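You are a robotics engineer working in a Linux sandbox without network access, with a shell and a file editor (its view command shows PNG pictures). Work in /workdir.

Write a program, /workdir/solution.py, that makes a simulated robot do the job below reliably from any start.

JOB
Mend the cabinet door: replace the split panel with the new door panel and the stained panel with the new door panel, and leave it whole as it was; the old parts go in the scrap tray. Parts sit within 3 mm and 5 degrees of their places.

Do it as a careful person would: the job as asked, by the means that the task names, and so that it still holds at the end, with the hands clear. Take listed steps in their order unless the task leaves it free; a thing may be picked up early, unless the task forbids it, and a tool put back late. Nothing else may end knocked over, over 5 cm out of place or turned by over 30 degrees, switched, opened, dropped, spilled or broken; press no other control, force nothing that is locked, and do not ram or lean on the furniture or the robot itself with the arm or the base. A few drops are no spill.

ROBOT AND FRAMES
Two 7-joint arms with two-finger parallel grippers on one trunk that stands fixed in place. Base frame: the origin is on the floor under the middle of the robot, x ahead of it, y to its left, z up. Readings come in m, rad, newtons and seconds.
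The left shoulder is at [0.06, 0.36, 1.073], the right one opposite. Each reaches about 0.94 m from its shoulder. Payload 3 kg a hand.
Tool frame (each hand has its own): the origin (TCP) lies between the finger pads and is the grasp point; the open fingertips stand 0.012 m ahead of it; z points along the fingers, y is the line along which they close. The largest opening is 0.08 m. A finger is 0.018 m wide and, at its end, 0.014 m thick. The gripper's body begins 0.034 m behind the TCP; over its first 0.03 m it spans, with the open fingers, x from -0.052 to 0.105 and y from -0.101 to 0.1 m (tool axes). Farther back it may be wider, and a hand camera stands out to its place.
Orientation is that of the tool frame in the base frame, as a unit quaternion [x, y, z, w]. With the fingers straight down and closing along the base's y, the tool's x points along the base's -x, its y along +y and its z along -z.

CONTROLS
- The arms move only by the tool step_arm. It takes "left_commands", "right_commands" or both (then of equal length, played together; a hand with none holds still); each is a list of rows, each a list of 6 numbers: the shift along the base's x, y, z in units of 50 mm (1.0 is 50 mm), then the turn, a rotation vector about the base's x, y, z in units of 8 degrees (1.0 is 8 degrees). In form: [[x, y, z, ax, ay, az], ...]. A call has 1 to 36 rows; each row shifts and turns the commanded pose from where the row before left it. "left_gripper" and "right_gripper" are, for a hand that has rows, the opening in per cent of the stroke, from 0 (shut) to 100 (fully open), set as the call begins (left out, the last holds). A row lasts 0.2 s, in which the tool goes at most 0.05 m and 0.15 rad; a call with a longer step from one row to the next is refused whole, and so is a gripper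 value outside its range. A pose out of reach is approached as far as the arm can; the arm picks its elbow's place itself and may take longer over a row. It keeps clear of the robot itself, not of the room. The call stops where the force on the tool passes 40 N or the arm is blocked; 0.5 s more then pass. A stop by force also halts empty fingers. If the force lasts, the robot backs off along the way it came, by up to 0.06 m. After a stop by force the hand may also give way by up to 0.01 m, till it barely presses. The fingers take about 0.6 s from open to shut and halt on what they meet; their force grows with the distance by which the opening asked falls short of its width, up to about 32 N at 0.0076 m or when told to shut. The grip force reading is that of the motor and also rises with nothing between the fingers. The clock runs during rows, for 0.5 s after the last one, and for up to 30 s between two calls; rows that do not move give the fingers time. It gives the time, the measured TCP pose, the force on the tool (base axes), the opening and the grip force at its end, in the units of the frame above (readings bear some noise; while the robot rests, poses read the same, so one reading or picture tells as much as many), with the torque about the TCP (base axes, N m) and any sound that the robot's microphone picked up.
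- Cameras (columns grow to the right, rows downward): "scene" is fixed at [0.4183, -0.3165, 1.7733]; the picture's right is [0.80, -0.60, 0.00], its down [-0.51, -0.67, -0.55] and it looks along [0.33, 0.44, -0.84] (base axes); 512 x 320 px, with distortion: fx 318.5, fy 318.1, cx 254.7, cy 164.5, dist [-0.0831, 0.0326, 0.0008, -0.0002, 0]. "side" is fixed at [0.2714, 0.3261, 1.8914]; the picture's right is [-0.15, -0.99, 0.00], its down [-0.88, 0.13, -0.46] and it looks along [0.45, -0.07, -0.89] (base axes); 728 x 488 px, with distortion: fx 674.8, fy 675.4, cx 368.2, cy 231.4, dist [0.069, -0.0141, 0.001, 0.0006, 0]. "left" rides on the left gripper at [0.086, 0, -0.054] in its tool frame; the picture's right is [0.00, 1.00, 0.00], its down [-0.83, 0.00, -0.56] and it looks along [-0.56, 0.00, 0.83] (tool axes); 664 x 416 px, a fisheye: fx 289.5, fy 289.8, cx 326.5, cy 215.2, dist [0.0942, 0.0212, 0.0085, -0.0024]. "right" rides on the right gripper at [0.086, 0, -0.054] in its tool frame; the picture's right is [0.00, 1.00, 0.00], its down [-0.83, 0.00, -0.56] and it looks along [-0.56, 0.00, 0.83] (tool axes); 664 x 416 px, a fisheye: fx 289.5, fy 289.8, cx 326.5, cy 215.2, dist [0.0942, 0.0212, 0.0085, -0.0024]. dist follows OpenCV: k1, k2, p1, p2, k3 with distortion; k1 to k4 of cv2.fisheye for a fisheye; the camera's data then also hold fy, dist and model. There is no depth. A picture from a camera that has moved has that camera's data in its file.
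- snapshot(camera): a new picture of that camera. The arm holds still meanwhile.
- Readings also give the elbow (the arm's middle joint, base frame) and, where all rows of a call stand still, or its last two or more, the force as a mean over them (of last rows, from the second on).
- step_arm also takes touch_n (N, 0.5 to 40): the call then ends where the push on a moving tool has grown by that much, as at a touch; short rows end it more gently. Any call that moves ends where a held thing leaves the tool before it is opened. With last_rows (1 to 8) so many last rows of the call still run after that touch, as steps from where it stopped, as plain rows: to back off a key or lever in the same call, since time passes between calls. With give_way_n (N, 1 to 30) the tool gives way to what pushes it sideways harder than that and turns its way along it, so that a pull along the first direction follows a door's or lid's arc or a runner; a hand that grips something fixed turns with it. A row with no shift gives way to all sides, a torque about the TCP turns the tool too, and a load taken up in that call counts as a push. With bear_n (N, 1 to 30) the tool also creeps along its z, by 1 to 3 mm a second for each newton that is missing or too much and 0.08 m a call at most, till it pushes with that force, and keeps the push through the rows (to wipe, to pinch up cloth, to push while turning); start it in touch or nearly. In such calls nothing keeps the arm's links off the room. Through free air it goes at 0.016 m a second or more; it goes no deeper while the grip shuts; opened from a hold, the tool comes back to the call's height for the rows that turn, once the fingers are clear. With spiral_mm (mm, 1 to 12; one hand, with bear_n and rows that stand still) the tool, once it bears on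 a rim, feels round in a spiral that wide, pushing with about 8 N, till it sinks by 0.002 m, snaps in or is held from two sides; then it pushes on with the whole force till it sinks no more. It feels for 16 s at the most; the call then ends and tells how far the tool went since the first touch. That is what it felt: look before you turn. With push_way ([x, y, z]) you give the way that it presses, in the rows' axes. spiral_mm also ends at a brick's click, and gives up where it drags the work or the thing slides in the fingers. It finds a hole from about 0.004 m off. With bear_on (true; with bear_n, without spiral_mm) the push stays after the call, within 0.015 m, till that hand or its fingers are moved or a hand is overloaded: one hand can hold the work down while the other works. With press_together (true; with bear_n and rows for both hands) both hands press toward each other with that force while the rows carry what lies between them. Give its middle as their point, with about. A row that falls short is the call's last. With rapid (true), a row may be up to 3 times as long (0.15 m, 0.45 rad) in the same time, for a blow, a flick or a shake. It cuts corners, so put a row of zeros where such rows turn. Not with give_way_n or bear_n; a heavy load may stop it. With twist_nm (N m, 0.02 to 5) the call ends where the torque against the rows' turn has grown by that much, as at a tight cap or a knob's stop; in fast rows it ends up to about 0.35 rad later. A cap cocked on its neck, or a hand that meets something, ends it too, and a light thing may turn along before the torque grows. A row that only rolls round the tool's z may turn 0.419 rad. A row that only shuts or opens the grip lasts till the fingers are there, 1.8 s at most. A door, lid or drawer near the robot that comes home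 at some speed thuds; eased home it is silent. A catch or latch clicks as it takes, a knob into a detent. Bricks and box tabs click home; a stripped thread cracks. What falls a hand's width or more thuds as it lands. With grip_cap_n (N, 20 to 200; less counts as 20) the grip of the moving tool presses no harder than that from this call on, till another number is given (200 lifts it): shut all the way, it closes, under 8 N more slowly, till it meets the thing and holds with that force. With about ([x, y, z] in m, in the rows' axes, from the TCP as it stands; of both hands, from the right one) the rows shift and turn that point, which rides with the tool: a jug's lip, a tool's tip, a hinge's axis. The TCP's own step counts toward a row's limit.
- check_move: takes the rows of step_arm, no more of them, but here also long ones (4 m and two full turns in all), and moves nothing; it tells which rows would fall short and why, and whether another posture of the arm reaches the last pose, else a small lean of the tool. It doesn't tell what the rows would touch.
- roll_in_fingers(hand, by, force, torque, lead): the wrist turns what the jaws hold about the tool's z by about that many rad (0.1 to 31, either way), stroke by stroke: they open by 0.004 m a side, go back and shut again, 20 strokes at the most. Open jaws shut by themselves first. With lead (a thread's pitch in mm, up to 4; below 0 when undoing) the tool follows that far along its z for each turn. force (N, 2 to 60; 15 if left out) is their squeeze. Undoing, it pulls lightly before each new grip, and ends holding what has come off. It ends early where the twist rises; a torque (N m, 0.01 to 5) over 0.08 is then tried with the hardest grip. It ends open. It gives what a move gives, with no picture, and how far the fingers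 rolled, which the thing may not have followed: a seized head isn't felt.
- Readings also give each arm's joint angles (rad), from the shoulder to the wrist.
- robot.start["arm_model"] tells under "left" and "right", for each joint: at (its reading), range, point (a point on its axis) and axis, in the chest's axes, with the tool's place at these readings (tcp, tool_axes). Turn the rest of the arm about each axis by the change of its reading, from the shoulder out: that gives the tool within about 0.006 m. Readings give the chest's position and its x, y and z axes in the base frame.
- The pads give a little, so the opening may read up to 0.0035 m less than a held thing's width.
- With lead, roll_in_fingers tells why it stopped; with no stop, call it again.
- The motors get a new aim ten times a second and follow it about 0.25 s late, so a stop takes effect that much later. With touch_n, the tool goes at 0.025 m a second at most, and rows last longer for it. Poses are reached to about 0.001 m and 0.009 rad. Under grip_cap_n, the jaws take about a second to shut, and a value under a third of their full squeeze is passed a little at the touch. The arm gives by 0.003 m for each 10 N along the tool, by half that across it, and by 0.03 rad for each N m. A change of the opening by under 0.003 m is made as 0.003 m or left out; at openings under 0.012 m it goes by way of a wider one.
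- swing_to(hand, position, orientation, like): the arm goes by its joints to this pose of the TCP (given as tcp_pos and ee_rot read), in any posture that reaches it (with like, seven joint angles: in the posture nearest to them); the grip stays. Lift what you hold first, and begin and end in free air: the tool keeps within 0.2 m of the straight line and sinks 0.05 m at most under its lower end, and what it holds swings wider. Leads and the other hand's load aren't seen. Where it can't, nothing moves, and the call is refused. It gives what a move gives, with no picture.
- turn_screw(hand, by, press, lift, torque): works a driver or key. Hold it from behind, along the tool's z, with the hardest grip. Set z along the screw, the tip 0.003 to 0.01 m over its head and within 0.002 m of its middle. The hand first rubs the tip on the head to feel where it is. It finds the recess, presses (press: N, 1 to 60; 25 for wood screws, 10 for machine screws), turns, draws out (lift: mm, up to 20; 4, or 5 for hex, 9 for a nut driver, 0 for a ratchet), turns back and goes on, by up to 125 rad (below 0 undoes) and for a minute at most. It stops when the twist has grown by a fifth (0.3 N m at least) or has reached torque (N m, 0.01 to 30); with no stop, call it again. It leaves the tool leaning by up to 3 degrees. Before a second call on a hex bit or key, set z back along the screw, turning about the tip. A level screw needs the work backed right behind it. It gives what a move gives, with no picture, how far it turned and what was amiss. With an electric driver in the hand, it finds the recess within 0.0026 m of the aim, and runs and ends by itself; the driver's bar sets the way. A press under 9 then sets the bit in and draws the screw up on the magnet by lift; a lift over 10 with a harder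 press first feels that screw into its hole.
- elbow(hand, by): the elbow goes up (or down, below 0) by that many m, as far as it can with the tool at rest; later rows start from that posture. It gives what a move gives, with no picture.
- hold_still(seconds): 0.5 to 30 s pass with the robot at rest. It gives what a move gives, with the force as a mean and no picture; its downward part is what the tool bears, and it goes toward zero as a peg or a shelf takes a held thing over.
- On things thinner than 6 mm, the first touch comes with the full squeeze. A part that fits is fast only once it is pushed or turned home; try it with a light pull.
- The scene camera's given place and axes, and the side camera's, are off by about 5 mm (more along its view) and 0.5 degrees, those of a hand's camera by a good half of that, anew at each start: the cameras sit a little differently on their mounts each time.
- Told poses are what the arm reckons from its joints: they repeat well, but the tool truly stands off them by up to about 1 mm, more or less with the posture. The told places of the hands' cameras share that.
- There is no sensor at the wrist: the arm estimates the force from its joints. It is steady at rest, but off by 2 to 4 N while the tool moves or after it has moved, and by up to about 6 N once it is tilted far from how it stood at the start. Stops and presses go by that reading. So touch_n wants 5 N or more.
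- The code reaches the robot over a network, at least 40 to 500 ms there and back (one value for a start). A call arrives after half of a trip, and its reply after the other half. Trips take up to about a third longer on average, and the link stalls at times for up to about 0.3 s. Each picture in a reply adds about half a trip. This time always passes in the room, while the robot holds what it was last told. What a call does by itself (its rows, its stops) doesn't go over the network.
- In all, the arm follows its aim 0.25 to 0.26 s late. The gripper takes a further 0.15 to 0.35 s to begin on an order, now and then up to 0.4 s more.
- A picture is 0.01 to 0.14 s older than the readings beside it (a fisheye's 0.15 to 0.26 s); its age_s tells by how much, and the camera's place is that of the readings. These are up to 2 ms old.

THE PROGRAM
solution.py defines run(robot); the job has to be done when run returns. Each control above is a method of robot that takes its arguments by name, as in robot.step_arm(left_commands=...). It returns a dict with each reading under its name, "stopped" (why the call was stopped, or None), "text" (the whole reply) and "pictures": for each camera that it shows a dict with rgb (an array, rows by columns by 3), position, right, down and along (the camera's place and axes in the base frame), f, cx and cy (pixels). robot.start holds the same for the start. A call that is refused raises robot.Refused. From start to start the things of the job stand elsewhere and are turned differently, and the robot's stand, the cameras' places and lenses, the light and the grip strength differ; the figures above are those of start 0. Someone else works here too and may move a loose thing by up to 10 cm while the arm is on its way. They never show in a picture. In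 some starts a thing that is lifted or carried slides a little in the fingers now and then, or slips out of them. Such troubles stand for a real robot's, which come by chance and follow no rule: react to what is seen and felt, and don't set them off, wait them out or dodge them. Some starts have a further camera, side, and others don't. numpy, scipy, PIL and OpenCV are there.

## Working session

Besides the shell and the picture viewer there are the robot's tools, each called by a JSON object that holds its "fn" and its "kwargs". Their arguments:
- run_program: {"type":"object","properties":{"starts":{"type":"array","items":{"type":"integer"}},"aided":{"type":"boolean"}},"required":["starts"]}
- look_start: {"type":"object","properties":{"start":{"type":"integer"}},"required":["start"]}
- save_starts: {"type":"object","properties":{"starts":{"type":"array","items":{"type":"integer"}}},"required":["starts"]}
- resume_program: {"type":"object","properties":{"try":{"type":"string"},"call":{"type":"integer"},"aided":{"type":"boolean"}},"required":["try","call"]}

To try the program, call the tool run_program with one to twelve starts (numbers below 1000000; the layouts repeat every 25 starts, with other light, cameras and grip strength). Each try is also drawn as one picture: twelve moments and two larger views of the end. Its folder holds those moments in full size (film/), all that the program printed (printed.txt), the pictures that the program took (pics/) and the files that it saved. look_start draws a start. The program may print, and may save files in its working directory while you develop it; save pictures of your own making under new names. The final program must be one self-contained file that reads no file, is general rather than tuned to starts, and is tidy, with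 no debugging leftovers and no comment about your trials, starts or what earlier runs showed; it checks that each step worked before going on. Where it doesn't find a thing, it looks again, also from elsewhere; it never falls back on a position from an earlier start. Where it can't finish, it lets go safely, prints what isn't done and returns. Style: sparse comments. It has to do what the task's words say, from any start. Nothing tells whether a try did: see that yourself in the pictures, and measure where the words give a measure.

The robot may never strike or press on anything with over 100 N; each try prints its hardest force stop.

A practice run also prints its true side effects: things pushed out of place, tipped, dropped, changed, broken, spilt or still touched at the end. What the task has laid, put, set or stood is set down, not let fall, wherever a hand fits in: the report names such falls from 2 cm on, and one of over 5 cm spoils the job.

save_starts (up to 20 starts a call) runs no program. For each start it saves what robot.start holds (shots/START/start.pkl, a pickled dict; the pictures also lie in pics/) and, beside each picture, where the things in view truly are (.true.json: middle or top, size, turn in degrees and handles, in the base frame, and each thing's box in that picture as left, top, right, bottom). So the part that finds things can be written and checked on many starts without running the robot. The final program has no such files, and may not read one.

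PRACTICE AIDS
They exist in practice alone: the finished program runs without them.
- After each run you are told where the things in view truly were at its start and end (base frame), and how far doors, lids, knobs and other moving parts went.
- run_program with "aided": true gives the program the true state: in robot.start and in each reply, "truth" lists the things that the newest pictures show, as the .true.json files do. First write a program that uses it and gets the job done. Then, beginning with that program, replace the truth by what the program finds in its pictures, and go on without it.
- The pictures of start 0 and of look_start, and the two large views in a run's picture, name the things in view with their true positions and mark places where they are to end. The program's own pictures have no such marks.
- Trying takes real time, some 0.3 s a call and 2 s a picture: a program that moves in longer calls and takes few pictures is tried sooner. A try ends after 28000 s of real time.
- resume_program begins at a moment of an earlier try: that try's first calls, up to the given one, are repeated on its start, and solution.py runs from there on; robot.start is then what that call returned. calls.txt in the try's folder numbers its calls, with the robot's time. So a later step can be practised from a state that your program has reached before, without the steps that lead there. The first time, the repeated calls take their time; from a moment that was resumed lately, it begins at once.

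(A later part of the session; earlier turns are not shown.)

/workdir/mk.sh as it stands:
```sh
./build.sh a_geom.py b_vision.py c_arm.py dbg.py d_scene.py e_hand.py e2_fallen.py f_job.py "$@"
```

{"fn": "run_program", "kwargs": {"starts": [0,1,2,3,4,5,6,7,8,9,10,11], "aided": true}}

```text
start 0: the program ran to its end; ended at 280 s after 95 calls; force stops 0; side effects: door peg2 on the floor; picture: runs/069_start0/film.png
truly, at the start (base frame, m): door rail middle [0.71, 0.29, 0.911], turned -90.0 degrees; door panel middle [0.708, 0.621, 0.802], turned -108.0 degrees; door panel middle [0.765, 0.603, 0.802], turned -108.0 degrees; door panel middle [0.71, 0.189, 0.841], turned -90.0 degrees; walnut peg middle [0.7, 0.449, 0.911], turned -90.0 degrees; walnut peg middle [0.7, 0.131, 0.911], turned -90.0 degrees; split panel middle [0.71, 0.391, 0.841], turned -90.0 degrees; stained panel middle [0.71, 0.29, 0.841], turned -90.0 degrees; scrap tray inside top [0.727, -0.075, 0.746], turned -102.0 degrees; panelled door frame middle [0.71, 0.29, 0.842], turned -90.0 degrees; panel stand middle [0.737, 0.612, 0.764], turned -108.0 degrees
truly, at the end (base frame, m): door rail middle [0.587, 0.29, 0.761], turned -90.0 degrees; door panel middle [0.708, 0.621, 0.802], turned -108.0 degrees; door panel middle [0.765, 0.603, 0.802], turned -108.0 degrees; door panel middle [0.71, 0.189, 0.841], turned -90.0 degrees; walnut peg middle [0.613, 0.518, 0.747], turned -91.0 degrees; walnut peg middle [0.836, -0.05, 0.007], turned 54.0 degrees; split panel middle [0.624, 0.062, 0.76], turned 165.0 degrees; stained panel middle [0.71, 0.29, 0.841], turned -90.0 degrees; scrap tray inside top [0.727, -0.076, 0.746], turned -102.0 degrees; scrap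 tray middle [0.727, -0.076, 0.757], turned -102.0 degrees; panelled door frame middle [0.71, 0.29, 0.842], turned -90.0 degrees
Stopped because a part is nowhere to be seen. Not done: scrap the split panel.

start 1: the program ran to its end; ended at 207 s after 83 calls; force stops 0; side effects: door split was dropped, not set down; picture: runs/069_start1/film.png
truly, at the start (base frame, m): door rail middle [0.71, 0.29, 0.911], turned -90.0 degrees; door panel middle [0.723, 0.619, 0.802], turned -105.0 degrees; door panel middle [0.781, 0.603, 0.802], turned -105.0 degrees; door panel middle [0.71, 0.189, 0.841], turned -90.0 degrees; walnut peg middle [0.7, 0.449, 0.911], turned -90.0 degrees; walnut peg middle [0.7, 0.131, 0.911], turned -90.0 degrees; split panel middle [0.71, 0.391, 0.841], turned -90.0 degrees; stained panel middle [0.71, 0.29, 0.841], turned -90.0 degrees; scrap tray inside top [0.72, -0.099, 0.746], turned -108.0 degrees; scrap tray middle [0.72, -0.099, 0.757], turned -108.0 degrees
truly, at the end (base frame, m): door rail middle [0.586, 0.289, 0.761], turned -90.0 degrees; door panel middle [0.723, 0.619, 0.802], turned -105.0 degrees; door panel middle [0.781, 0.603, 0.802], turned -105.0 degrees; door panel middle [0.71, 0.188, 0.841], turned -90.0 degrees; walnut peg middle [0.611, 0.516, 0.747], turned -90.0 degrees; walnut peg middle [0.614, 0.066, 0.747], turned -90.0 degrees; split panel middle [0.643, 0.315, 0.771], turned 85.0 degrees; stained panel middle [0.71, 0.289, 0.841], turned -90.0 degrees; scrap tray inside top [0.72, -0.099, 0.746], turned -108.0 degrees; panelled door frame middle [0.71, 0.289, 0.842], turned -90.0 degrees
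Stopped because a fallen panel has to wait till the rail is off the bench. Not done: scrap the split panel.

start 2: the program ran to its end; ended at 228 s after 83 calls; force stops 0; side effects: door split was dropped, not set down; picture: runs/069_start2/film.png
truly, at the start (base frame, m): door rail middle [0.71, 0.29, 0.911], turned -90.0 degrees; door panel middle [0.688, 0.573, 0.802], turned -105.0 degrees; door panel middle [0.746, 0.557, 0.802], turned -105.0 degrees; door panel middle [0.71, 0.189, 0.841], turned -90.0 degrees; walnut peg middle [0.7, 0.449, 0.911], turned -90.0 degrees; walnut peg middle [0.7, 0.131, 0.911], turned -90.0 degrees; split panel middle [0.71, 0.391, 0.841], turned -90.0 degrees; stained panel middle [0.71, 0.29, 0.841], turned -90.0 degrees; scrap tray inside top [0.702, -0.037, 0.746], turned -107.0 degrees; scrap tray middle [0.702, -0.037, 0.757], turned -107.0 degrees; panelled door frame middle [0.71, 0.29, 0.842], turned -90.0 degrees; leaflet middle [0.958, -0.017, 0.873], turned -90.0 degrees
truly, at the end (base frame, m): door rail middle [0.613, 0.296, 0.75], turned -85.0 degrees; door panel middle [0.688, 0.573, 0.802], turned -105.0 degrees; door panel middle [0.746, 0.557, 0.802], turned -105.0 degrees; door panel middle [0.711, 0.189, 0.841], turned -90.0 degrees; walnut peg middle [0.614, 0.519, 0.747], turned -91.0 degrees; walnut peg middle [0.598, 0.069, 0.747], turned -91.0 degrees; split panel middle [0.566, 0.207, 0.753], turned -167.0 degrees; stained panel middle [0.711, 0.29, 0.841], turned -90.0 degrees; scrap tray inside top [0.702, -0.037, 0.746], turned -107.0 degrees; panelled door frame middle [0.71, 0.29, 0.842], turned -90.0 degrees; panel stand middle [0.717, 0.565, 0.764],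 turned -105.0 degrees
Stopped because a fallen panel has to wait till the rail is off the bench. Not done: scrap the split panel.

start 3: the program ran to its end; ended at 193 s after 82 calls; force stops 0; side effects: door peg2 on the floor; door split was dropped, not set down; picture: runs/069_start3/film.png
truly, at the start (base frame, m): door rail middle [0.71, 0.29, 0.911], turned -90.0 degrees; door panel middle [0.685, 0.587, 0.802], turned -69.0 degrees; door panel middle [0.741, 0.609, 0.802], turned -69.0 degrees; door panel middle [0.71, 0.189, 0.841], turned -90.0 degrees; walnut peg middle [0.7, 0.449, 0.911], turned -90.0 degrees; walnut peg middle [0.7, 0.131, 0.911], turned -90.0 degrees; split panel middle [0.71, 0.391, 0.841], turned -90.0 degrees; stained panel middle [0.71, 0.29, 0.841], turned -90.0 degrees; scrap tray inside top [0.712, -0.067, 0.746], turned -117.0 degrees; scrap tray middle [0.712, -0.067, 0.757], turned -117.0 degrees; panelled door frame middle [0.71, 0.29, 0.842], turned -90.0 degrees
truly, at the end (base frame, m): 
Stopped because a fallen panel has to wait till the rail is off the bench. Not done: scrap the split panel.

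start 4: the program ran to its end; ended at 207 s after 82 calls; force stops 0; side effects: door split was dropped, not set down; picture: runs/069_start4/film.png
truly, at the start (base frame, m): door rail middle [0.71, 0.24, 0.911], turned -90.0 degrees; door panel middle [0.631, 0.537, 0.802], turned -119.0 degrees; door panel middle [0.684, 0.509, 0.802], turned -119.0 degrees; door panel middle [0.71, 0.139, 0.841], turned -90.0 degrees; walnut peg middle [0.7, 0.399, 0.911], turned -90.0 degrees; walnut peg middle [0.7, 0.081, 0.911], turned -90.0 degrees; split panel middle [0.71, 0.341, 0.841], turned -90.0 degrees; stained panel middle [0.71, 0.24, 0.841], turned -90.0 degrees; scrap tray inside top [0.745, -0.09, 0.746], turned -82.0 degrees
truly, at the end (base frame, m): door rail middle [0.588, 0.244, 0.761], turned -91.0 degrees; door panel middle [0.631, 0.537, 0.802], turned -119.0 degrees; door panel middle [0.684, 0.509, 0.802], turned -119.0 degrees; door panel middle [0.71, 0.139, 0.841], turned -90.0 degrees; walnut peg middle [0.631, 0.318, 0.747], turned -89.0 degrees; walnut peg middle [0.613, 0.019, 0.747], turned -91.0 degrees; split panel middle [0.608, 0.028, 0.761], turned 120.0 degrees; stained panel middle [0.71, 0.241, 0.841], turned -90.0 degrees; scrap tray inside top [0.745, -0.09, 0.746], turned -82.0 degrees; panelled door frame middle [0.71, 0.241, 0.842], turned -90.0 degrees; scrap tray middle [0.745, -0.09, 0.757], turned -82.0 degrees; leaflet middle [0.991, -0.071, 0.873], turned -89.0 degrees
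Stopped because a fallen panel has to wait till the rail is off the bench. Not done: scrap the split panel.

start 5: the program ran to its end; ended at 218 s after 82 calls; force stops 0; side effects: none; picture: runs/069_start5/film.png
truly, at the start (base frame, m): door rail middle [0.71, 0.29, 0.911], turned -90.0 degrees; door panel middle [0.639, 0.554, 0.802], turned -78.0 degrees; door panel middle [0.698, 0.566, 0.802], turned -78.0 degrees; door panel middle [0.71, 0.189, 0.841], turned -90.0 degrees; walnut peg middle [0.7, 0.449, 0.911], turned -90.0 degrees; walnut peg middle [0.7, 0.131, 0.911], turned -90.0 degrees; split panel middle [0.71, 0.391, 0.841], turned -90.0 degrees; stained panel middle [0.71, 0.29, 0.841], turned -90.0 degrees; scrap tray inside top [0.789, -0.047, 0.746], turned -75.0 degrees; panel stand middle [0.668, 0.56, 0.764], turned -78.0 degrees; panelled door frame middle [0.71, 0.29, 0.842], turned -90.0 degrees
truly, at the end (base frame, m): door rail middle [0.587, 0.29, 0.761], turned -90.0 degrees; door panel middle [0.639, 0.554, 0.802], turned -78.0 degrees; door panel middle [0.698, 0.566, 0.802], turned -78.0 degrees; door panel middle [0.71, 0.189, 0.841], turned -90.0 degrees; walnut peg middle [0.624, 0.385, 0.747], turned -70.0 degrees; walnut peg middle [0.614, 0.068, 0.747], turned -90.0 degrees; split panel middle [0.652, 0.316, 0.757], turned -179.0 degrees; stained panel middle [0.71, 0.29, 0.841], turned -90.0 degrees; scrap tray inside top [0.789, -0.047, 0.746], turned -75.0 degrees; panelled door frame middle [0.71, 0.29, 0.842], turned -90.0 degrees; panel stand middle [0.668, 0.56, 0.764], turned -78.0 degrees
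Stopped because a fallen panel has to wait till the rail is off the bench. Not done: scrap the split panel.

start 6: the program ran to its end; ended at 274 s after 97 calls; force stops 0; side effects: door split on the floor; door split was dropped, not set down; picture: runs/069_start6/film.png
truly, at the start (base frame, m): door rail middle [0.71, 0.29, 0.911], turned -90.0 degrees; door panel middle [0.646, 0.574, 0.802], turned -61.0 degrees; door panel middle [0.698, 0.603, 0.802], turned -61.0 degrees; door panel middle [0.71, 0.189, 0.841], turned -90.0 degrees; walnut peg middle [0.7, 0.449, 0.911], turned -90.0 degrees; walnut peg middle [0.7, 0.131, 0.911], turned -90.0 degrees; split panel middle [0.71, 0.391, 0.841], turned -90.0 degrees; stained panel middle [0.71, 0.29, 0.841], turned -90.0 degrees; scrap tray inside top [0.692, -0.076, 0.746], turned -73.0 degrees; panel stand middle [0.672, 0.588, 0.764], turned -61.0 degrees; panelled door frame middle [0.71, 0.29, 0.842], turned -90.0 degrees
truly, at the end (base frame, m): door rail middle [0.587, 0.291, 0.761], turned -91.0 degrees; door panel middle [0.646, 0.574, 0.802], turned -61.0 degrees; door panel middle [0.698, 0.603, 0.802], turned -61.0 degrees; door panel middle [0.71, 0.19, 0.841], turned -90.0 degrees; walnut peg middle [0.63, 0.373, 0.747], turned -90.0 degrees; walnut peg middle [0.595, 0.063, 0.747], turned -91.0 degrees; split panel middle [0.406, 0.192, 0.006], turned 168.0 degrees; stained panel middle [0.71, 0.291, 0.841], turned -90.0 degrees; scrap tray inside top [0.692, -0.076, 0.746], turned -73.0 degrees; scrap tray middle [0.692, -0.076, 0.757], turned -73.0 degrees; panelled door frame middle [0.71, 0.291, 0.842], turned -90.0 degrees; leaflet middle [0.951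, -0.02, 0.873], turned -83.0 degrees
Stopped because a part is nowhere to be seen. Not done: scrap the split panel.

start 7: the program ran to its end; ended at 224 s after 84 calls; force stops 0; side effects: none; picture: runs/069_start7/film.png
truly, at the start (base frame, m): door rail middle [0.71, 0.29, 0.911], turned -90.0 degrees; door panel middle [0.648, 0.61, 0.802], turned -71.0 degrees; door panel middle [0.705, 0.629, 0.802], turned -71.0 degrees; door panel middle [0.71, 0.189, 0.841], turned -90.0 degrees; walnut peg middle [0.7, 0.449, 0.911], turned -90.0 degrees; walnut peg middle [0.7, 0.131, 0.911], turned -90.0 degrees; split panel middle [0.71, 0.391, 0.841], turned -90.0 degrees; stained panel middle [0.71, 0.29, 0.841], turned -90.0 degrees; scrap tray inside top [0.723, -0.094, 0.746], turned -103.0 degrees; scrap tray middle [0.723, -0.094, 0.757], turned -103.0 degrees; panelled door frame middle [0.71, 0.29, 0.842], turned -90.0 degrees
truly, at the end (base frame, m): door rail middle [0.578, 0.291, 0.761], turned -95.0 degrees; door panel middle [0.648, 0.61, 0.802], turned -71.0 degrees; door panel middle [0.705, 0.629, 0.802], turned -71.0 degrees; door panel middle [0.71, 0.189, 0.841], turned -90.0 degrees; walnut peg middle [0.631, 0.407, 0.747], turned -90.0 degrees; walnut peg middle [0.614, 0.069, 0.747], turned -90.0 degrees; split panel middle [0.636, 0.156, 0.773], turned -146.0 degrees; stained panel middle [0.71, 0.29, 0.841], turned -90.0 degrees; scrap tray inside top [0.723, -0.094, 0.746], turned -103.0 degrees; panelled door frame middle [0.71, 0.29, 0.842], turned -90.0 degrees; scrap tray middle [0.723, -0.094, 0.757], turned -103.0 degrees
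Stopped because a fallen panel has to wait till the rail is off the bench. Not done: scrap the split panel.

start 8: the program ran to its end; ended at 224 s after 83 calls; force stops 0; side effects: door rail on the floor; door split was dropped, not set down; picture: runs/069_start8/film.png
truly, at the start (base frame, m): door rail middle [0.71, 0.24, 0.911], turned -90.0 degrees; door panel middle [0.792, 0.558, 0.802], turned -111.0 degrees; door panel middle [0.848, 0.536, 0.802], turned -111.0 degrees; door panel middle [0.71, 0.139, 0.841], turned -90.0 degrees; walnut peg middle [0.7, 0.399, 0.911], turned -90.0 degrees; walnut peg middle [0.7, 0.081, 0.911], turned -90.0 degrees; split panel middle [0.71, 0.341, 0.841], turned -90.0 degrees; stained panel middle [0.71, 0.24, 0.841], turned -90.0 degrees; scrap tray inside top [0.732, -0.105, 0.746], turned -77.0 degrees; panelled door frame middle [0.71, 0.24, 0.842], turned -90.0 degrees
truly, at the end (base frame, m): door rail middle [0.343, 0.273, 0.021], turned -47.0 degrees; door panel middle [0.792, 0.558, 0.802], turned -111.0 degrees; door panel middle [0.848, 0.536, 0.802], turned -111.0 degrees; door panel middle [0.71, 0.139, 0.841], turned -90.0 degrees; walnut peg middle [0.614, 0.462, 0.747], turned -90.0 degrees; walnut peg middle [0.596, 0.013, 0.747], turned -90.0 degrees; split panel middle [0.604, 0.213, 0.746], turned -179.0 degrees; stained panel middle [0.71, 0.241, 0.841], turned -90.0 degrees; scrap tray inside top [0.732, -0.105, 0.746], turned -77.0 degrees; panelled door frame middle [0.71, 0.241, 0.842], turned -90.0 degrees; panel stand middle [0.82, 0.547, 0.764], turned -111.0 degrees
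Stopped because a fallen panel has to wait till the rail is off the bench. Not done: scrap the split panel.

start 9: the program ran to its end; ended at 183 s after 82 calls; force stops 0; side effects: door split was dropped, not set down; picture: runs/069_start9/film.png
truly, at the start (base frame, m): door rail middle [0.71, 0.24, 0.911], turned -90.0 degrees; door panel middle [0.622, 0.544, 0.802], turned -60.0 degrees; door panel middle [0.674, 0.573, 0.802], turned -60.0 degrees; door panel middle [0.71, 0.139, 0.841], turned -90.0 degrees; walnut peg middle [0.7, 0.399, 0.911], turned -90.0 degrees; walnut peg middle [0.7, 0.081, 0.911], turned -90.0 degrees; split panel middle [0.71, 0.341, 0.841], turned -90.0 degrees; stained panel middle [0.71, 0.24, 0.841], turned -90.0 degrees; scrap tray inside top [0.792, -0.088, 0.746], turned -82.0 degrees; scrap tray middle [0.792, -0.088, 0.757], turned -82.0 degrees; panelled door frame middle [0.71, 0.24, 0.842], turned -90.0 degrees
truly, at the end (base frame, m): door rail middle [0.587, 0.241, 0.761], turned -90.0 degrees; door panel middle [0.622, 0.544, 0.802], turned -60.0 degrees; door panel middle [0.674, 0.573, 0.802], turned -60.0 degrees; door panel middle [0.71, 0.139, 0.841], turned -90.0 degrees; walnut peg middle [0.631, 0.363, 0.747], turned -90.0 degrees; walnut peg middle [0.631, 0.082, 0.747], turned 162.0 degrees; split panel middle [0.621, -0.051, 0.746], turned 169.0 degrees; stained panel middle [0.71, 0.24, 0.841], turned -90.0 degrees; scrap tray inside top [0.792, -0.088, 0.746], turned -82.0 degrees; panelled door frame middle [0.71, 0.24, 0.842], turned -90.0 degrees; scrap tray middle [0.792, -0.088, 0.757], turned -82.0 degrees
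Stopped because a fallen panel has to wait till the rail is off the bench. Not done: scrap the split panel.

start 10: the program ran to its end; ended at 206 s after 82 calls; force stops 0; side effects: none; picture: runs/069_start10/film.png
truly, at the start (base frame, m): door rail middle [0.71, 0.24, 0.911], turned -90.0 degrees; door panel middle [0.705, 0.525, 0.802], turned -112.0 degrees; door panel middle [0.761, 0.502, 0.802], turned -112.0 degrees; door panel middle [0.71, 0.139, 0.841], turned -90.0 degrees; walnut peg middle [0.7, 0.399, 0.911], turned -90.0 degrees; walnut peg middle [0.7, 0.081, 0.911], turned -90.0 degrees; split panel middle [0.71, 0.341, 0.841], turned -90.0 degrees; stained panel middle [0.71, 0.24, 0.841], turned -90.0 degrees; scrap tray inside top [0.711, -0.131, 0.746], turned -93.0 degrees; panelled door frame middle [0.71, 0.24, 0.842], turned -90.0 degrees
truly, at the end (base frame, m): door rail middle [0.586, 0.241, 0.761], turned -90.0 degrees; door panel middle [0.705, 0.525, 0.802], turned -112.0 degrees; door panel middle [0.761, 0.502, 0.802], turned -112.0 degrees; door panel middle [0.71, 0.139, 0.841], turned -90.0 degrees; walnut peg middle [0.616, 0.464, 0.747], turned -88.0 degrees; walnut peg middle [0.617, 0.018, 0.747], turned -90.0 degrees; split panel middle [0.592, 0.003, 0.761], turned 136.0 degrees; stained panel middle [0.71, 0.24, 0.841], turned -90.0 degrees; scrap tray inside top [0.711, -0.131, 0.746], turned -93.0 degrees; panelled door frame middle [0.71, 0.24, 0.842], turned -90.0 degrees; leaflet middle [0.926, -0.069, 0.873], turned -90.0 degrees; scrap tray middle [0.711, -0.131, 0.757], turned -93.0 degrees
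Stopped because a fallen panel has to wait till the rail is off the bench. Not done: scrap the split panel.

start 11: the program ran to its end; ended at 194 s after 86 calls; force stops 0; side effects: none; picture: runs/069_start11/film.png
truly, at the start (base frame, m): door rail middle [0.71, 0.29, 0.911], turned -90.0 degrees; door panel middle [0.697, 0.601, 0.802], turned -108.0 degrees; door panel middle [0.754, 0.582, 0.802], turned -108.0 degrees; door panel middle [0.71, 0.189, 0.841], turned -90.0 degrees; walnut peg middle [0.7, 0.449, 0.911], turned -90.0 degrees; walnut peg middle [0.7, 0.131, 0.911], turned -90.0 degrees; split panel middle [0.71, 0.391, 0.841], turned -90.0 degrees; stained panel middle [0.71, 0.29, 0.841], turned -90.0 degrees; scrap tray inside top [0.699, -0.091, 0.746], turned -113.0 degrees; scrap tray middle [0.699, -0.091, 0.757], turned -113.0 degrees; panelled door frame middle [0.71, 0.29, 0.842], turned -90.0 degrees
truly, at the end (base frame, m): door rail middle [0.587, 0.29, 0.761], turned -90.0 degrees; door panel middle [0.697, 0.601, 0.802], turned -108.0 degrees; door panel middle [0.754, 0.582, 0.802], turned -108.0 degrees; door panel middle [0.71, 0.189, 0.841], turned -90.0 degrees; walnut peg middle [0.61, 0.518, 0.747], turned -90.0 degrees; walnut peg middle [0.613, 0.063, 0.747], turned -90.0 degrees; split panel middle [0.675, 0.046, 0.78], turned 178.0 degrees; stained panel middle [0.71, 0.29, 0.841], turned -90.0 degrees; scrap tray inside top [0.699, -0.092, 0.746], turned -113.0 degrees; scrap tray middle [0.699, -0.092, 0.757], turned -113.0 degrees; panelled door frame middle [0.71, 0.291, 0.842], turned -90.0 degrees; leaflet middle [0.983, -0.067, 0.873], turned -82.0 degrees
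Stopped because a fallen panel has to wait till the rail is off the bench. Not done: scrap the split panel.
```

```bash
cd /workdir; mkdir -p bak/p1 && cp src/*.py bak/p1/; for f in a_geom b_vision c_arm d_scene e_hand e2_fallen f_job; do diff bak/v4i/$f.py src/$f.py; done
```

```text
97c97,100
<         arrived = arm.travel(*path, opening=opening)
---
>         self.follow(*path, opening=opening)
> 
>     def follow(self, *path, opening=None):
>         arrived = self.arm.travel(*path, opening=opening)
99c102
<             arm.back_off()
---
>             self.arm.back_off()
109,124c109,117
<         """Carry the held panel along the door's front, just above the bench and behind the rail."""
<         def lane(y, height):
<             local, half = self.hanging_panel()
<             return self.bench @ shift(-0.092, y, height) @ turn("y", -13) @ shift(z=half[2]) @ inv(local)
< 
<         panel, first = self.held, np.clip(carry(inv(self.bench), self.held.pose[:3, 3])[1], -0.11, 0.03)
<         self.approach(self.rail, lambda: [lane(first, 0.065)])
<         for height in 0.012, 0.026:
<             path = [lane(y, height) for y in np.linspace(first, -0.11, 9)]
<             if all(self.suits(T, self.arm.gap, margin=0.004) and self.room_for(panel, T @ panel.local) > 0.004 for T in path):
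<                 note('lane', height)
<                 if self.arm.move(path[0], pace=0.005, touch_n=8):
<                     self.arm.travel(path[-1], pace=0.03)
<                 self.check_grip()
<                 break
<         self.go(lane(-0.25, 0.066))
---
>         """Carry the held panel from above its seat along the door's front, low down and far from the bench's edge."""
>         panel, (local, half) = self.held, self.hanging_panel()
>         first = min(carry(inv(self.bench), panel.pose[:3, 3])[1], 0.08)
>         for height in np.arange(0.05, 0.16, 0.005):
>             path = [self.bench @ shift(-0.025, y, height) @ turn("y", -13) @ shift(z=half[2]) @ inv(local)
>                     for y in np.linspace(first, -0.23, 17)]
>             if all(self.suits(T, self.arm.gap, margin=0.006) and self.room_for(panel, T @ panel.local) > 0.006 for T in path):
>                 note('lane', round(height, 3))
>                 return self.follow(raised(path[0], self.arm.aim[2, 3] - path[0][2, 3]), path[0], path[-1])
172d164
<         if carry(inv(self.bench), panel.pose[:3, 3])[1] > -0.18:
```

```bash
cd /workdir && for f in a_geom b_vision c_arm d_scene e_hand e2_fallen f_job; do cp bak/v4i/$f.py src/$f.py; done; ./mk.sh; cat src/d_scene.py
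```

```text
# ---------------------------------------------------------------- the bench as seen

ALONG = turn("z", -90) @ DOWN
MOUNT_SPREAD = (3, 3, 4, 0.4, 0.4, 0.4)


def share(tally):
    matched, seen = np.sum(tally, 0)
    return matched / (seen + 10)


def best_fit(thing, poses, fitter, enough=1.0):
    """Fit a thing from each of some poses, and leave it where the fit scored best. Gives that score."""
    best = 0, thing.pose
    for tried, thing.pose in enumerate(poses, 1):
        best = max(best, (fitter(), thing.pose), key=lambda found: found[0])
        if best[0] > enough - 0.002 * tried:
            break
    score, thing.pose = best
    return score


class Scene:
    """What stands on the bench, kept up to date from pictures, and the moves among it."""

    def __init__(self, robot):
        self.cell = Cell(robot)
        self.arm, self.eye = self.cell.left, self.cell.right
        self.door = np.eye(4)
        self.frame = Thing(FRAME, np.eye(4))
        self.rail = Thing(RAIL, RAIL_SEAT, self.frame)
        self.pegs = [Thing(PEG, seat, self.frame) for seat in PEG_SEATS]
        self.panels = [Thing(PANEL, seat, self.frame) for seat in PANEL_SEATS]
        self.jig = Thing(JIG, np.eye(4), self.frame)
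        self.things = [self.frame, self.jig, self.rail, *self.pegs, *self.panels]
        self.tray, self.stand = Thing(TRAY, np.eye(4)), Thing(STAND, np.eye(4))
        self.spares = [Thing(PANEL, seat, self.stand) for seat in STAND_SEATS]
        self.held, self.held_gap, self.blocked, self.blemishes = None, 0, [], {}
        self.clutter = self.brink = np.zeros((0, 3))

    @property
    def bench(self):
        return level(self.door) @ shift(z=TABLE_Z)

    def without(self, *things):
        return [t for t in self.things if t not in things]

    # Moving

    def room_at(self, tool, gap, ignore=()):
        """The gap between the scene and the hand at a pose."""
        return room(self.arm.body(tool, gap), self.without(self.held, *ignore) + [Thing(BENCH, self.bench)])

    def room_for(self, part, pose):
        return room([Thing(part.solids, pose)], self.without(part))

    def clear_height(self, part, pose, margin=0.02):
        """How far a part has to rise from a pose to be clear of everything."""
        return next((z for z in np.arange(margin, 0.25, 0.005) if self.room_for(part, raised(pose, z)) > margin), 0.25)

    def porch(self, *ends):
        """A low pose close to the door, for a load on its way between the door's top and the bench in front."""
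        part, (low, high) = self.held, sorted(ends, key=lambda T: T[2, 3])
        (x, y, _), (over, _, _) = (carry(inv(self.bench) @ T, part.local[:3, 3]) for T in (low, high))
        if x > -0.06 or abs(y) > 0.2 or abs(over) > 0.02:
            return []
        way = (shift(*-0.035 * self.bench[:3, 0]) @ raised(high, -z) for z in np.arange(0, high[2, 3] - low[2, 3], 0.01))
        return list(takewhile(lambda T: self.room_at(T, self.arm.gap) > 0.016
                              and self.room_for(part, raised(T, -0.02) @ part.local) > 0.011, way))[-1:]

    def go(self, goal, opening=None):
        """Take the hand and its load to a goal, by the lowest way that is clear."""
        for pose in self.porch(self.arm.aim, goal) if self.held else []:
            self.go(pose)
        arm, start = self.arm, self.arm.aim

        def spare(tool):
            hand = self.room_at(tool, max(arm.gap, opening or 0))
            return min(hand, self.room_for(self.held, tool @ self.held.local) - 0.01) if self.held else hand

        def clear(first, last):
            poses = arm.route(first, [last])
            between = (blend(a, b, k) for a, b in zip(poses, poses[1:])
                       for k in np.linspace(0, 1, int(np.dot(apart(a, b), (70, 0.15))) + 2))
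            return all(spare(T) > min([0.015] + [gap - 0.002 + 0.2 * apart(T, end)[0] for gap, end in ends]) for T in between)

        path, ends = [goal], [(spare(T), T) for T in (start, goal)]
        if not clear(start, goal):
            for z in np.arange(max(start[2, 3], goal[2, 3]), max(start[2, 3], goal[2, 3], 1.12) + 0.001, 0.015):
                path = [raised(start, z - start[2, 3]), raised(goal, z - goal[2, 3]), goal]
                if clear(*path[:2]):
                    break
            if any(self.room_at(blend(path[1], goal, k), opening or arm.gap) < -0.002 for k in np.linspace(0, 1, 12)):
                raise Miss("the hand has no clear way down")
        arrived = arm.travel(*path, opening=opening)
        if not arrived:
            arm.back_off()
        self.check_grip()
        if not arrived:
            raise Miss("the arm did not get where it was sent")

    def realign(self, goal, opening=None):
        """Go to a goal unless the hand is about there."""
        distance, angle = apart(self.arm.aim, goal)
        if distance > 0.012 or angle > 10:
            self.go(goal, opening)

    def work_with(self, arm):
        if arm is not self.arm:
            self.go(self.arm.park, 0.08)
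            self.arm, self.eye = arm, self.arm

    def check_grip(self):
        part = self.held
        if part and self.arm.gap < 0.003:
            self.lose(part)
            raise Miss("a part slipped out of the fingers")
        if part and part.solids is PANEL and self.arm.gap < 0.008 < self.held_gap:
            part.local = shift(z=0.025) @ part.local  # It has slid till it hangs by its thin rim.
            self.held_gap = self.arm.gap

    def lose(self, part):
        part.rest_on(None)
        self.held, self.things = None, self.without(part)

    # Seeing

    def door_pairs(self, views):
        return [(v, t) for v in views for t in [self.frame] + [self.rail] * (self.rail.base is self.frame)]

    def look(self):
        """A picture from the working hand, with the door's pose refreshed from it."""
        view = self.arm.look()
        self.frame.pose = self.door
        fit(self.door_pairs([view]), {self.frame: (0.8, 0.8, 0.4, 0, 0.1, 0.1)}, self.things, (4, 3, 2))
        return view

    def look_at_front(self, y=0.0, distance=0.12):
        self.go(self.door @ shift(-distance, y, 0.16) @ turn("y", -30) @ DOWN, 0.08)
        return self.look()

    def find_door(self):
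        spots = mesh((0.55, 0.91, 25), (-0.1, 0.65, 51), (0.78, 0.9, 9))
        for x, y, yaw in (0.55, 0.3, 0), (0.45, 0.15, 0), (0.45, 0.45, 0), (0.5, 0.3, -25):
            if self.arm.swing(shift(x, y, 1.08) @ turn("z", yaw) @ DOWN):
                view = self.arm.look()
                for self.frame.pose in search([view], [], DOOR_PATTERN, spots, turns(range(-30, 31, 10)), (15, 15, 15, 0, 0, 10)):
                    tally = fit(self.door_pairs([view]), {self.frame: (15, 15, 15, 0, 0, 3)}, self.things, (16, 12, 8, 5, 3, 2))
                    if share(tally) > 0.55:
                        return view
        raise Trouble("the door was not found")

    def calibrate(self):
        """Fit the door and the cameras' mounts to views from several sides."""
        arm, eye = self.arm, self.eye
        eye.swing(eye.park)
        views = [self.find_door()]
        for place in (shift(-0.12, 0, 0.16) @ turn("y", -30) @ DOWN, shift(-0.05, -0.08, 0.17) @ turn("z", 70) @ DOWN,
                      shift(0, 0, 0.17) @ ALONG, shift(-0.05, 0.08, 0.17) @ turn("z", -70) @ DOWN, None):
            pairs = self.door_pairs(views) + [(views[0], finger) for finger in views[0].hands[:2]]
            tally = fit(pairs, {self.frame: (8, 8, 8, 0, 0, 2), arm.mount: MOUNT_SPREAD}, self.things, (14, 10, 6, 4, 3, 2))
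            self.door = self.frame.pose
            if place is not None:
                self.go(self.door @ place)
                views.append(arm.look())
        note('calib', round(share(tally), 2))
        if share(tally) < 0.6:
            raise Miss("the door does not look as it should")
        views.append(eye.look())
        fit([(views[-1], t) for t in [self.frame, self.rail] + views[-1].hands[:2]], {eye.mount: MOUNT_SPREAD},
            self.things, (16, 12, 8, 5, 3, 2))
        return views

    def riders(self, thing):
        return [thing] + [t for t in self.spares if t.base is thing]

    def match(self, thing, views, spread=(8, 8, 0.5, 0, 0, 6)):
        """Fit a thing from where it is thought to be (spread in base axes); how well its outline bears that out."""
        base, foot, riders = thing.base, Thing([], shift(*thing.pose[:3, 3])), self.riders(thing)
        thing.rest_on(foot)
        tally = fit([(v, t) for v in views for t in riders], {foot: spread}, self.without(*riders) + riders, (12, 8, 5, 3, 2, 2))
        thing.rest_on(base)
        return share(tally)

    def berths(self, part):
        """Poses that a dropped part may have fallen into, where its colour alone does not give it away."""
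        door = self.frame.pose
        if part.solids is PEG:
            return [door @ PEG_SEATS[self.pegs.index(part)] @ shift(-out) for out in (0, 0.005, 0.01, 0.015)]
        if part.solids is RAIL:
            return [raised(door @ RAIL_SEAT, z) for z in (0, 0.02, 0.04)]
        poses = [raised(door @ seat, z) for seat, z in product(PANEL_SEATS, (0, 0.05, 0.1))]
        poses += [self.stand.pose @ seat @ shift(y=y) for seat, y in product(STAND_SEATS, (-0.015, 0, 0.015))]
        return [pose for pose in poses if room([Thing(PANEL, pose)], [t for t in self.without(part) if t.solids is PANEL]) > 0]

    def recognise(self, panel, views):
        """How well the views show an old panel's own blemish where the panel is thought to be."""
        return max(resemblance(blemish(view, panel), self.blemishes[panel]) for view in views)

    def within_tray(self, panel):
        return panel is not self.held and (abs(carry(inv(self.tray.pose), panel.pose[:3, 3])) < (0.06, 0.08, 0.04)).all()

    def locate(self, thing, views):
        """Search the views for a thing. False leaves its pose as it was."""
        before, others = thing.pose, self.without(*self.riders(thing))
        pattern, rotations, spread, twists = next(how for solids, *how in SEARCHES if solids is thing.solids)
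        step, floor, tumbles = spread[0] / 1000, self.bench[2, 3], spread[2] > 0
        spots = lattice(np.arange(0.52, 0.94, step), np.arange(-0.25, 0.85, step),
                        floor + (np.arange(0.006, 0.21, step) if tumbles else 0))
        if thing.solids is PEG:
            drops = cast(np.array([0, 0, 1000]), unit(spots - [0, 0, 1000]), [t for t in others if t.solids in (JIG, TRAY, STAND)])[0]
            spots[:, 2] = np.maximum(floor, 1000 - drops) + PEG_REST
        if thing.solids is PANEL:
            spots = spots[(spots[:, 2] < floor + 0.065) | (gaps(others, spots) < 0.05)]
        bench = Thing(BENCH, self.bench)
        guesses = [pose @ twist for pose in search(views, others + [bench], pattern, spots, rotations, spread, floor) for twist in twists]
        guesses += self.berths(thing) if thing not in (self.tray, self.stand) else []

        def fitter():
            score = self.match(thing, views, (8, 8, 8, 8, 8, 8) if tumbles else (8, 8, 0.5, 0, 0, 6))
            if thing in self.panels and self.recognise(thing, views) < 0.88:
                score *= 0 if self.within_tray(thing) else 0.82
            mistaken = any(apart(t.pose, thing.pose)[0] < 0.01 for t in others if t.solids is thing.solids)
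            return 0 if mistaken or tumbles and room([thing], [self.jig, bench]) < -0.005 else score

        score = best_fit(thing, guesses, fitter)
        note('locate', thing.solids[0].colour, len(views), round(score, 2), mm(thing.pose))
        found = score > (0.66 if tumbles else 0.55)
        if not found:
            thing.pose = before
        return found

    def hunt(self, thing):
        """Look for a thing from one place after another, beginning where it was last seen."""
        last = np.clip(carry(inv(self.bench), thing.pose[:3, 3])[1], -0.25, 0.3)
        self.things, views = self.without(*self.riders(thing)), []
        for x, y, yaw in [(-0.1, last, 0), (-0.08, last - 0.1, 70), (-0.05, last + 0.05, -80), (0.05, 0.8 * last, -90),
                          (-0.1, 0.28, 0), (0.03, 0.3, -90), (-0.1, 0, 0), (0.03, -0.12, -90), (-0.1, -0.28, 0)]:
            self.go(self.bench @ shift(x, y, 0.3) @ turn("z", yaw) @ DOWN, None if self.held else 0.08)
            views.append(self.look())
            if (len(views) > 2 or thing.solids not in (RAIL, PANEL)) and self.locate(thing, views):
                self.things += self.riders(thing)
                return self.map_clutter(views)
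        raise Trouble("a part is nowhere to be seen")

    def map_clutter(self, views):
        """Note where the bench ends, and where something unknown stands on it."""
        across = np.arange(-0.8, 0.8, 0.015)
        spots = carry(self.bench, lattice(np.arange(BENCH_EDGE + 0.02, 0.4, 0.015), across, 0)).reshape(-1, len(across), 3)
        exposed, bare = np.zeros((2, *spots.shape[:2]), bool)
        for view in views:
            pixels = view.project(spots)
            u, v = np.moveaxis(np.clip(pixels.round(), 0, view.size - 1).astype(int), -1, 0)
            exposed |= view.covers(pixels) & np.isinf(minimum_filter(view.backdrop(self.things)[0], 7)[v // 3, u // 3])
            bare |= view.covers(pixels) & (view.map("bench")[v, u] > 0.3)
        beyond = bare.sum(0) < 0.25 * exposed.sum(0)
        self.brink = np.r_[spots[:, beyond].reshape(-1, 3), carry(self.bench, lattice(BENCH_EDGE, across, 0))]
        self.clutter = np.concatenate([spots[exposed & ~bare & ~beyond] + [0, 0, z] for z in (0.006, 0.04, 0.08)])

    def find(self, thing):
        if thing not in self.things:
            self.hunt(thing)

    def approach(self, thing, hover):
        """Go to hover(), a pose and an opening that depend on the thing, till a picture from there confirms the thing."""
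        for _ in range(4):
            before = thing.pose
            self.go(*hover())
            view = self.look()
            score = 1 if thing is self.frame else self.match(thing, [view])
            distance, angle = apart(before, thing.pose)
            note('match', thing.solids[0].colour, round(score, 2), round(distance * 1000, 1), round(angle, 1))
            if score < 0.58:
                self.hunt(thing)
            elif distance < 0.008 and angle < 9:
                self.realign(*hover())
                return view
        raise Miss("a part does not stay where it was seen")

    def survey(self, attempt):
        """Find the door, the stand and the tray."""
        self.things = self.without(self.tray, *self.riders(self.stand))
        views = self.calibrate()
        self.go(self.bench @ shift(-0.05, 0.29, 0.29) @ DOWN)
        above_stand = self.look()
        for thing, seen_in, side in (self.stand, [views[0], above_stand], 0.3), (self.tray, [views[0], views[3], views[-1]], -0.35):
            thing.pose = self.bench @ shift(y=side)
            if self.locate(thing, seen_in):
                self.things += self.riders(thing)
            self.find(thing)

    def gauge(self, views):
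        """Measure how the held part sits in the fingers; how well the last view bears that out."""
        part, start, tool = self.held, self.held.pose, self.arm.pose
        if part.solids is PEG:
            spread, guesses = (3, 0.4, 3, 0, 6, 0.7), lattice(0, (0, 0.003), (0, -12, 12))
        else:
            pinched = abs(part.local[1, :3]) > 0.7
            spread = np.r_[np.where(pinched, 0.3, 6), np.where(pinched, 5, 0.4)]
            guesses = lattice(np.linspace(-0.056, 0.056, 9), (0, 0.01, -0.01, 0.02), (0, -8, 8, -20, 20, -35, 35))
        poses = [tool @ shift(aside, 0, out) @ turn("y", tip) @ inv(tool) @ start
                 for aside, out, tip in sorted(guesses, key=lambda g: np.dot(abs(g), (1, 0.5, 0.001)))]
        score = best_fit(part, poses, lambda: share(fit([(v, part) for v in views], {part: spread}, self.things, (7, 5, 3, 2, 2))[-1:]), 0.75)
        note('gauge', round(score, 2), mm(inv(start) @ part.pose))
        if score < 0.4:
            part.pose = start
        return score >= 0.4

    def inspect(self, attempt):
        """Measure the held part against the door, with the other hand's camera in front. True if it was made out."""
        _, along, height = carry(inv(self.door), self.held.pose[:3, 3])
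        y, yaw = (-0.28, 50) if on_its_side(self.arm.pose) else (-0.12 if along > -0.05 else along - 0.17, 25)
        place = shift(-0.18, y - 0.03 * (attempt % 2), height + 0.115) @ turn("z", yaw) @ turn("y", -35) @ DOWN
        self.eye.travel(level(self.door) @ place)
        views = [self.look(), self.eye.look()]
        self.eye.travel(self.eye.park)
        self.arm.update()
        self.check_grip()
        self.arm.pose = views[0].tool
        fit([(views[1], t) for t in [self.frame] + views[1].hands[:2]], {self.eye.mount: (1.5, 1.5, 1.5, 0.3, 0.3, 0.3)}, self.things)
        return self.gauge(views)
```

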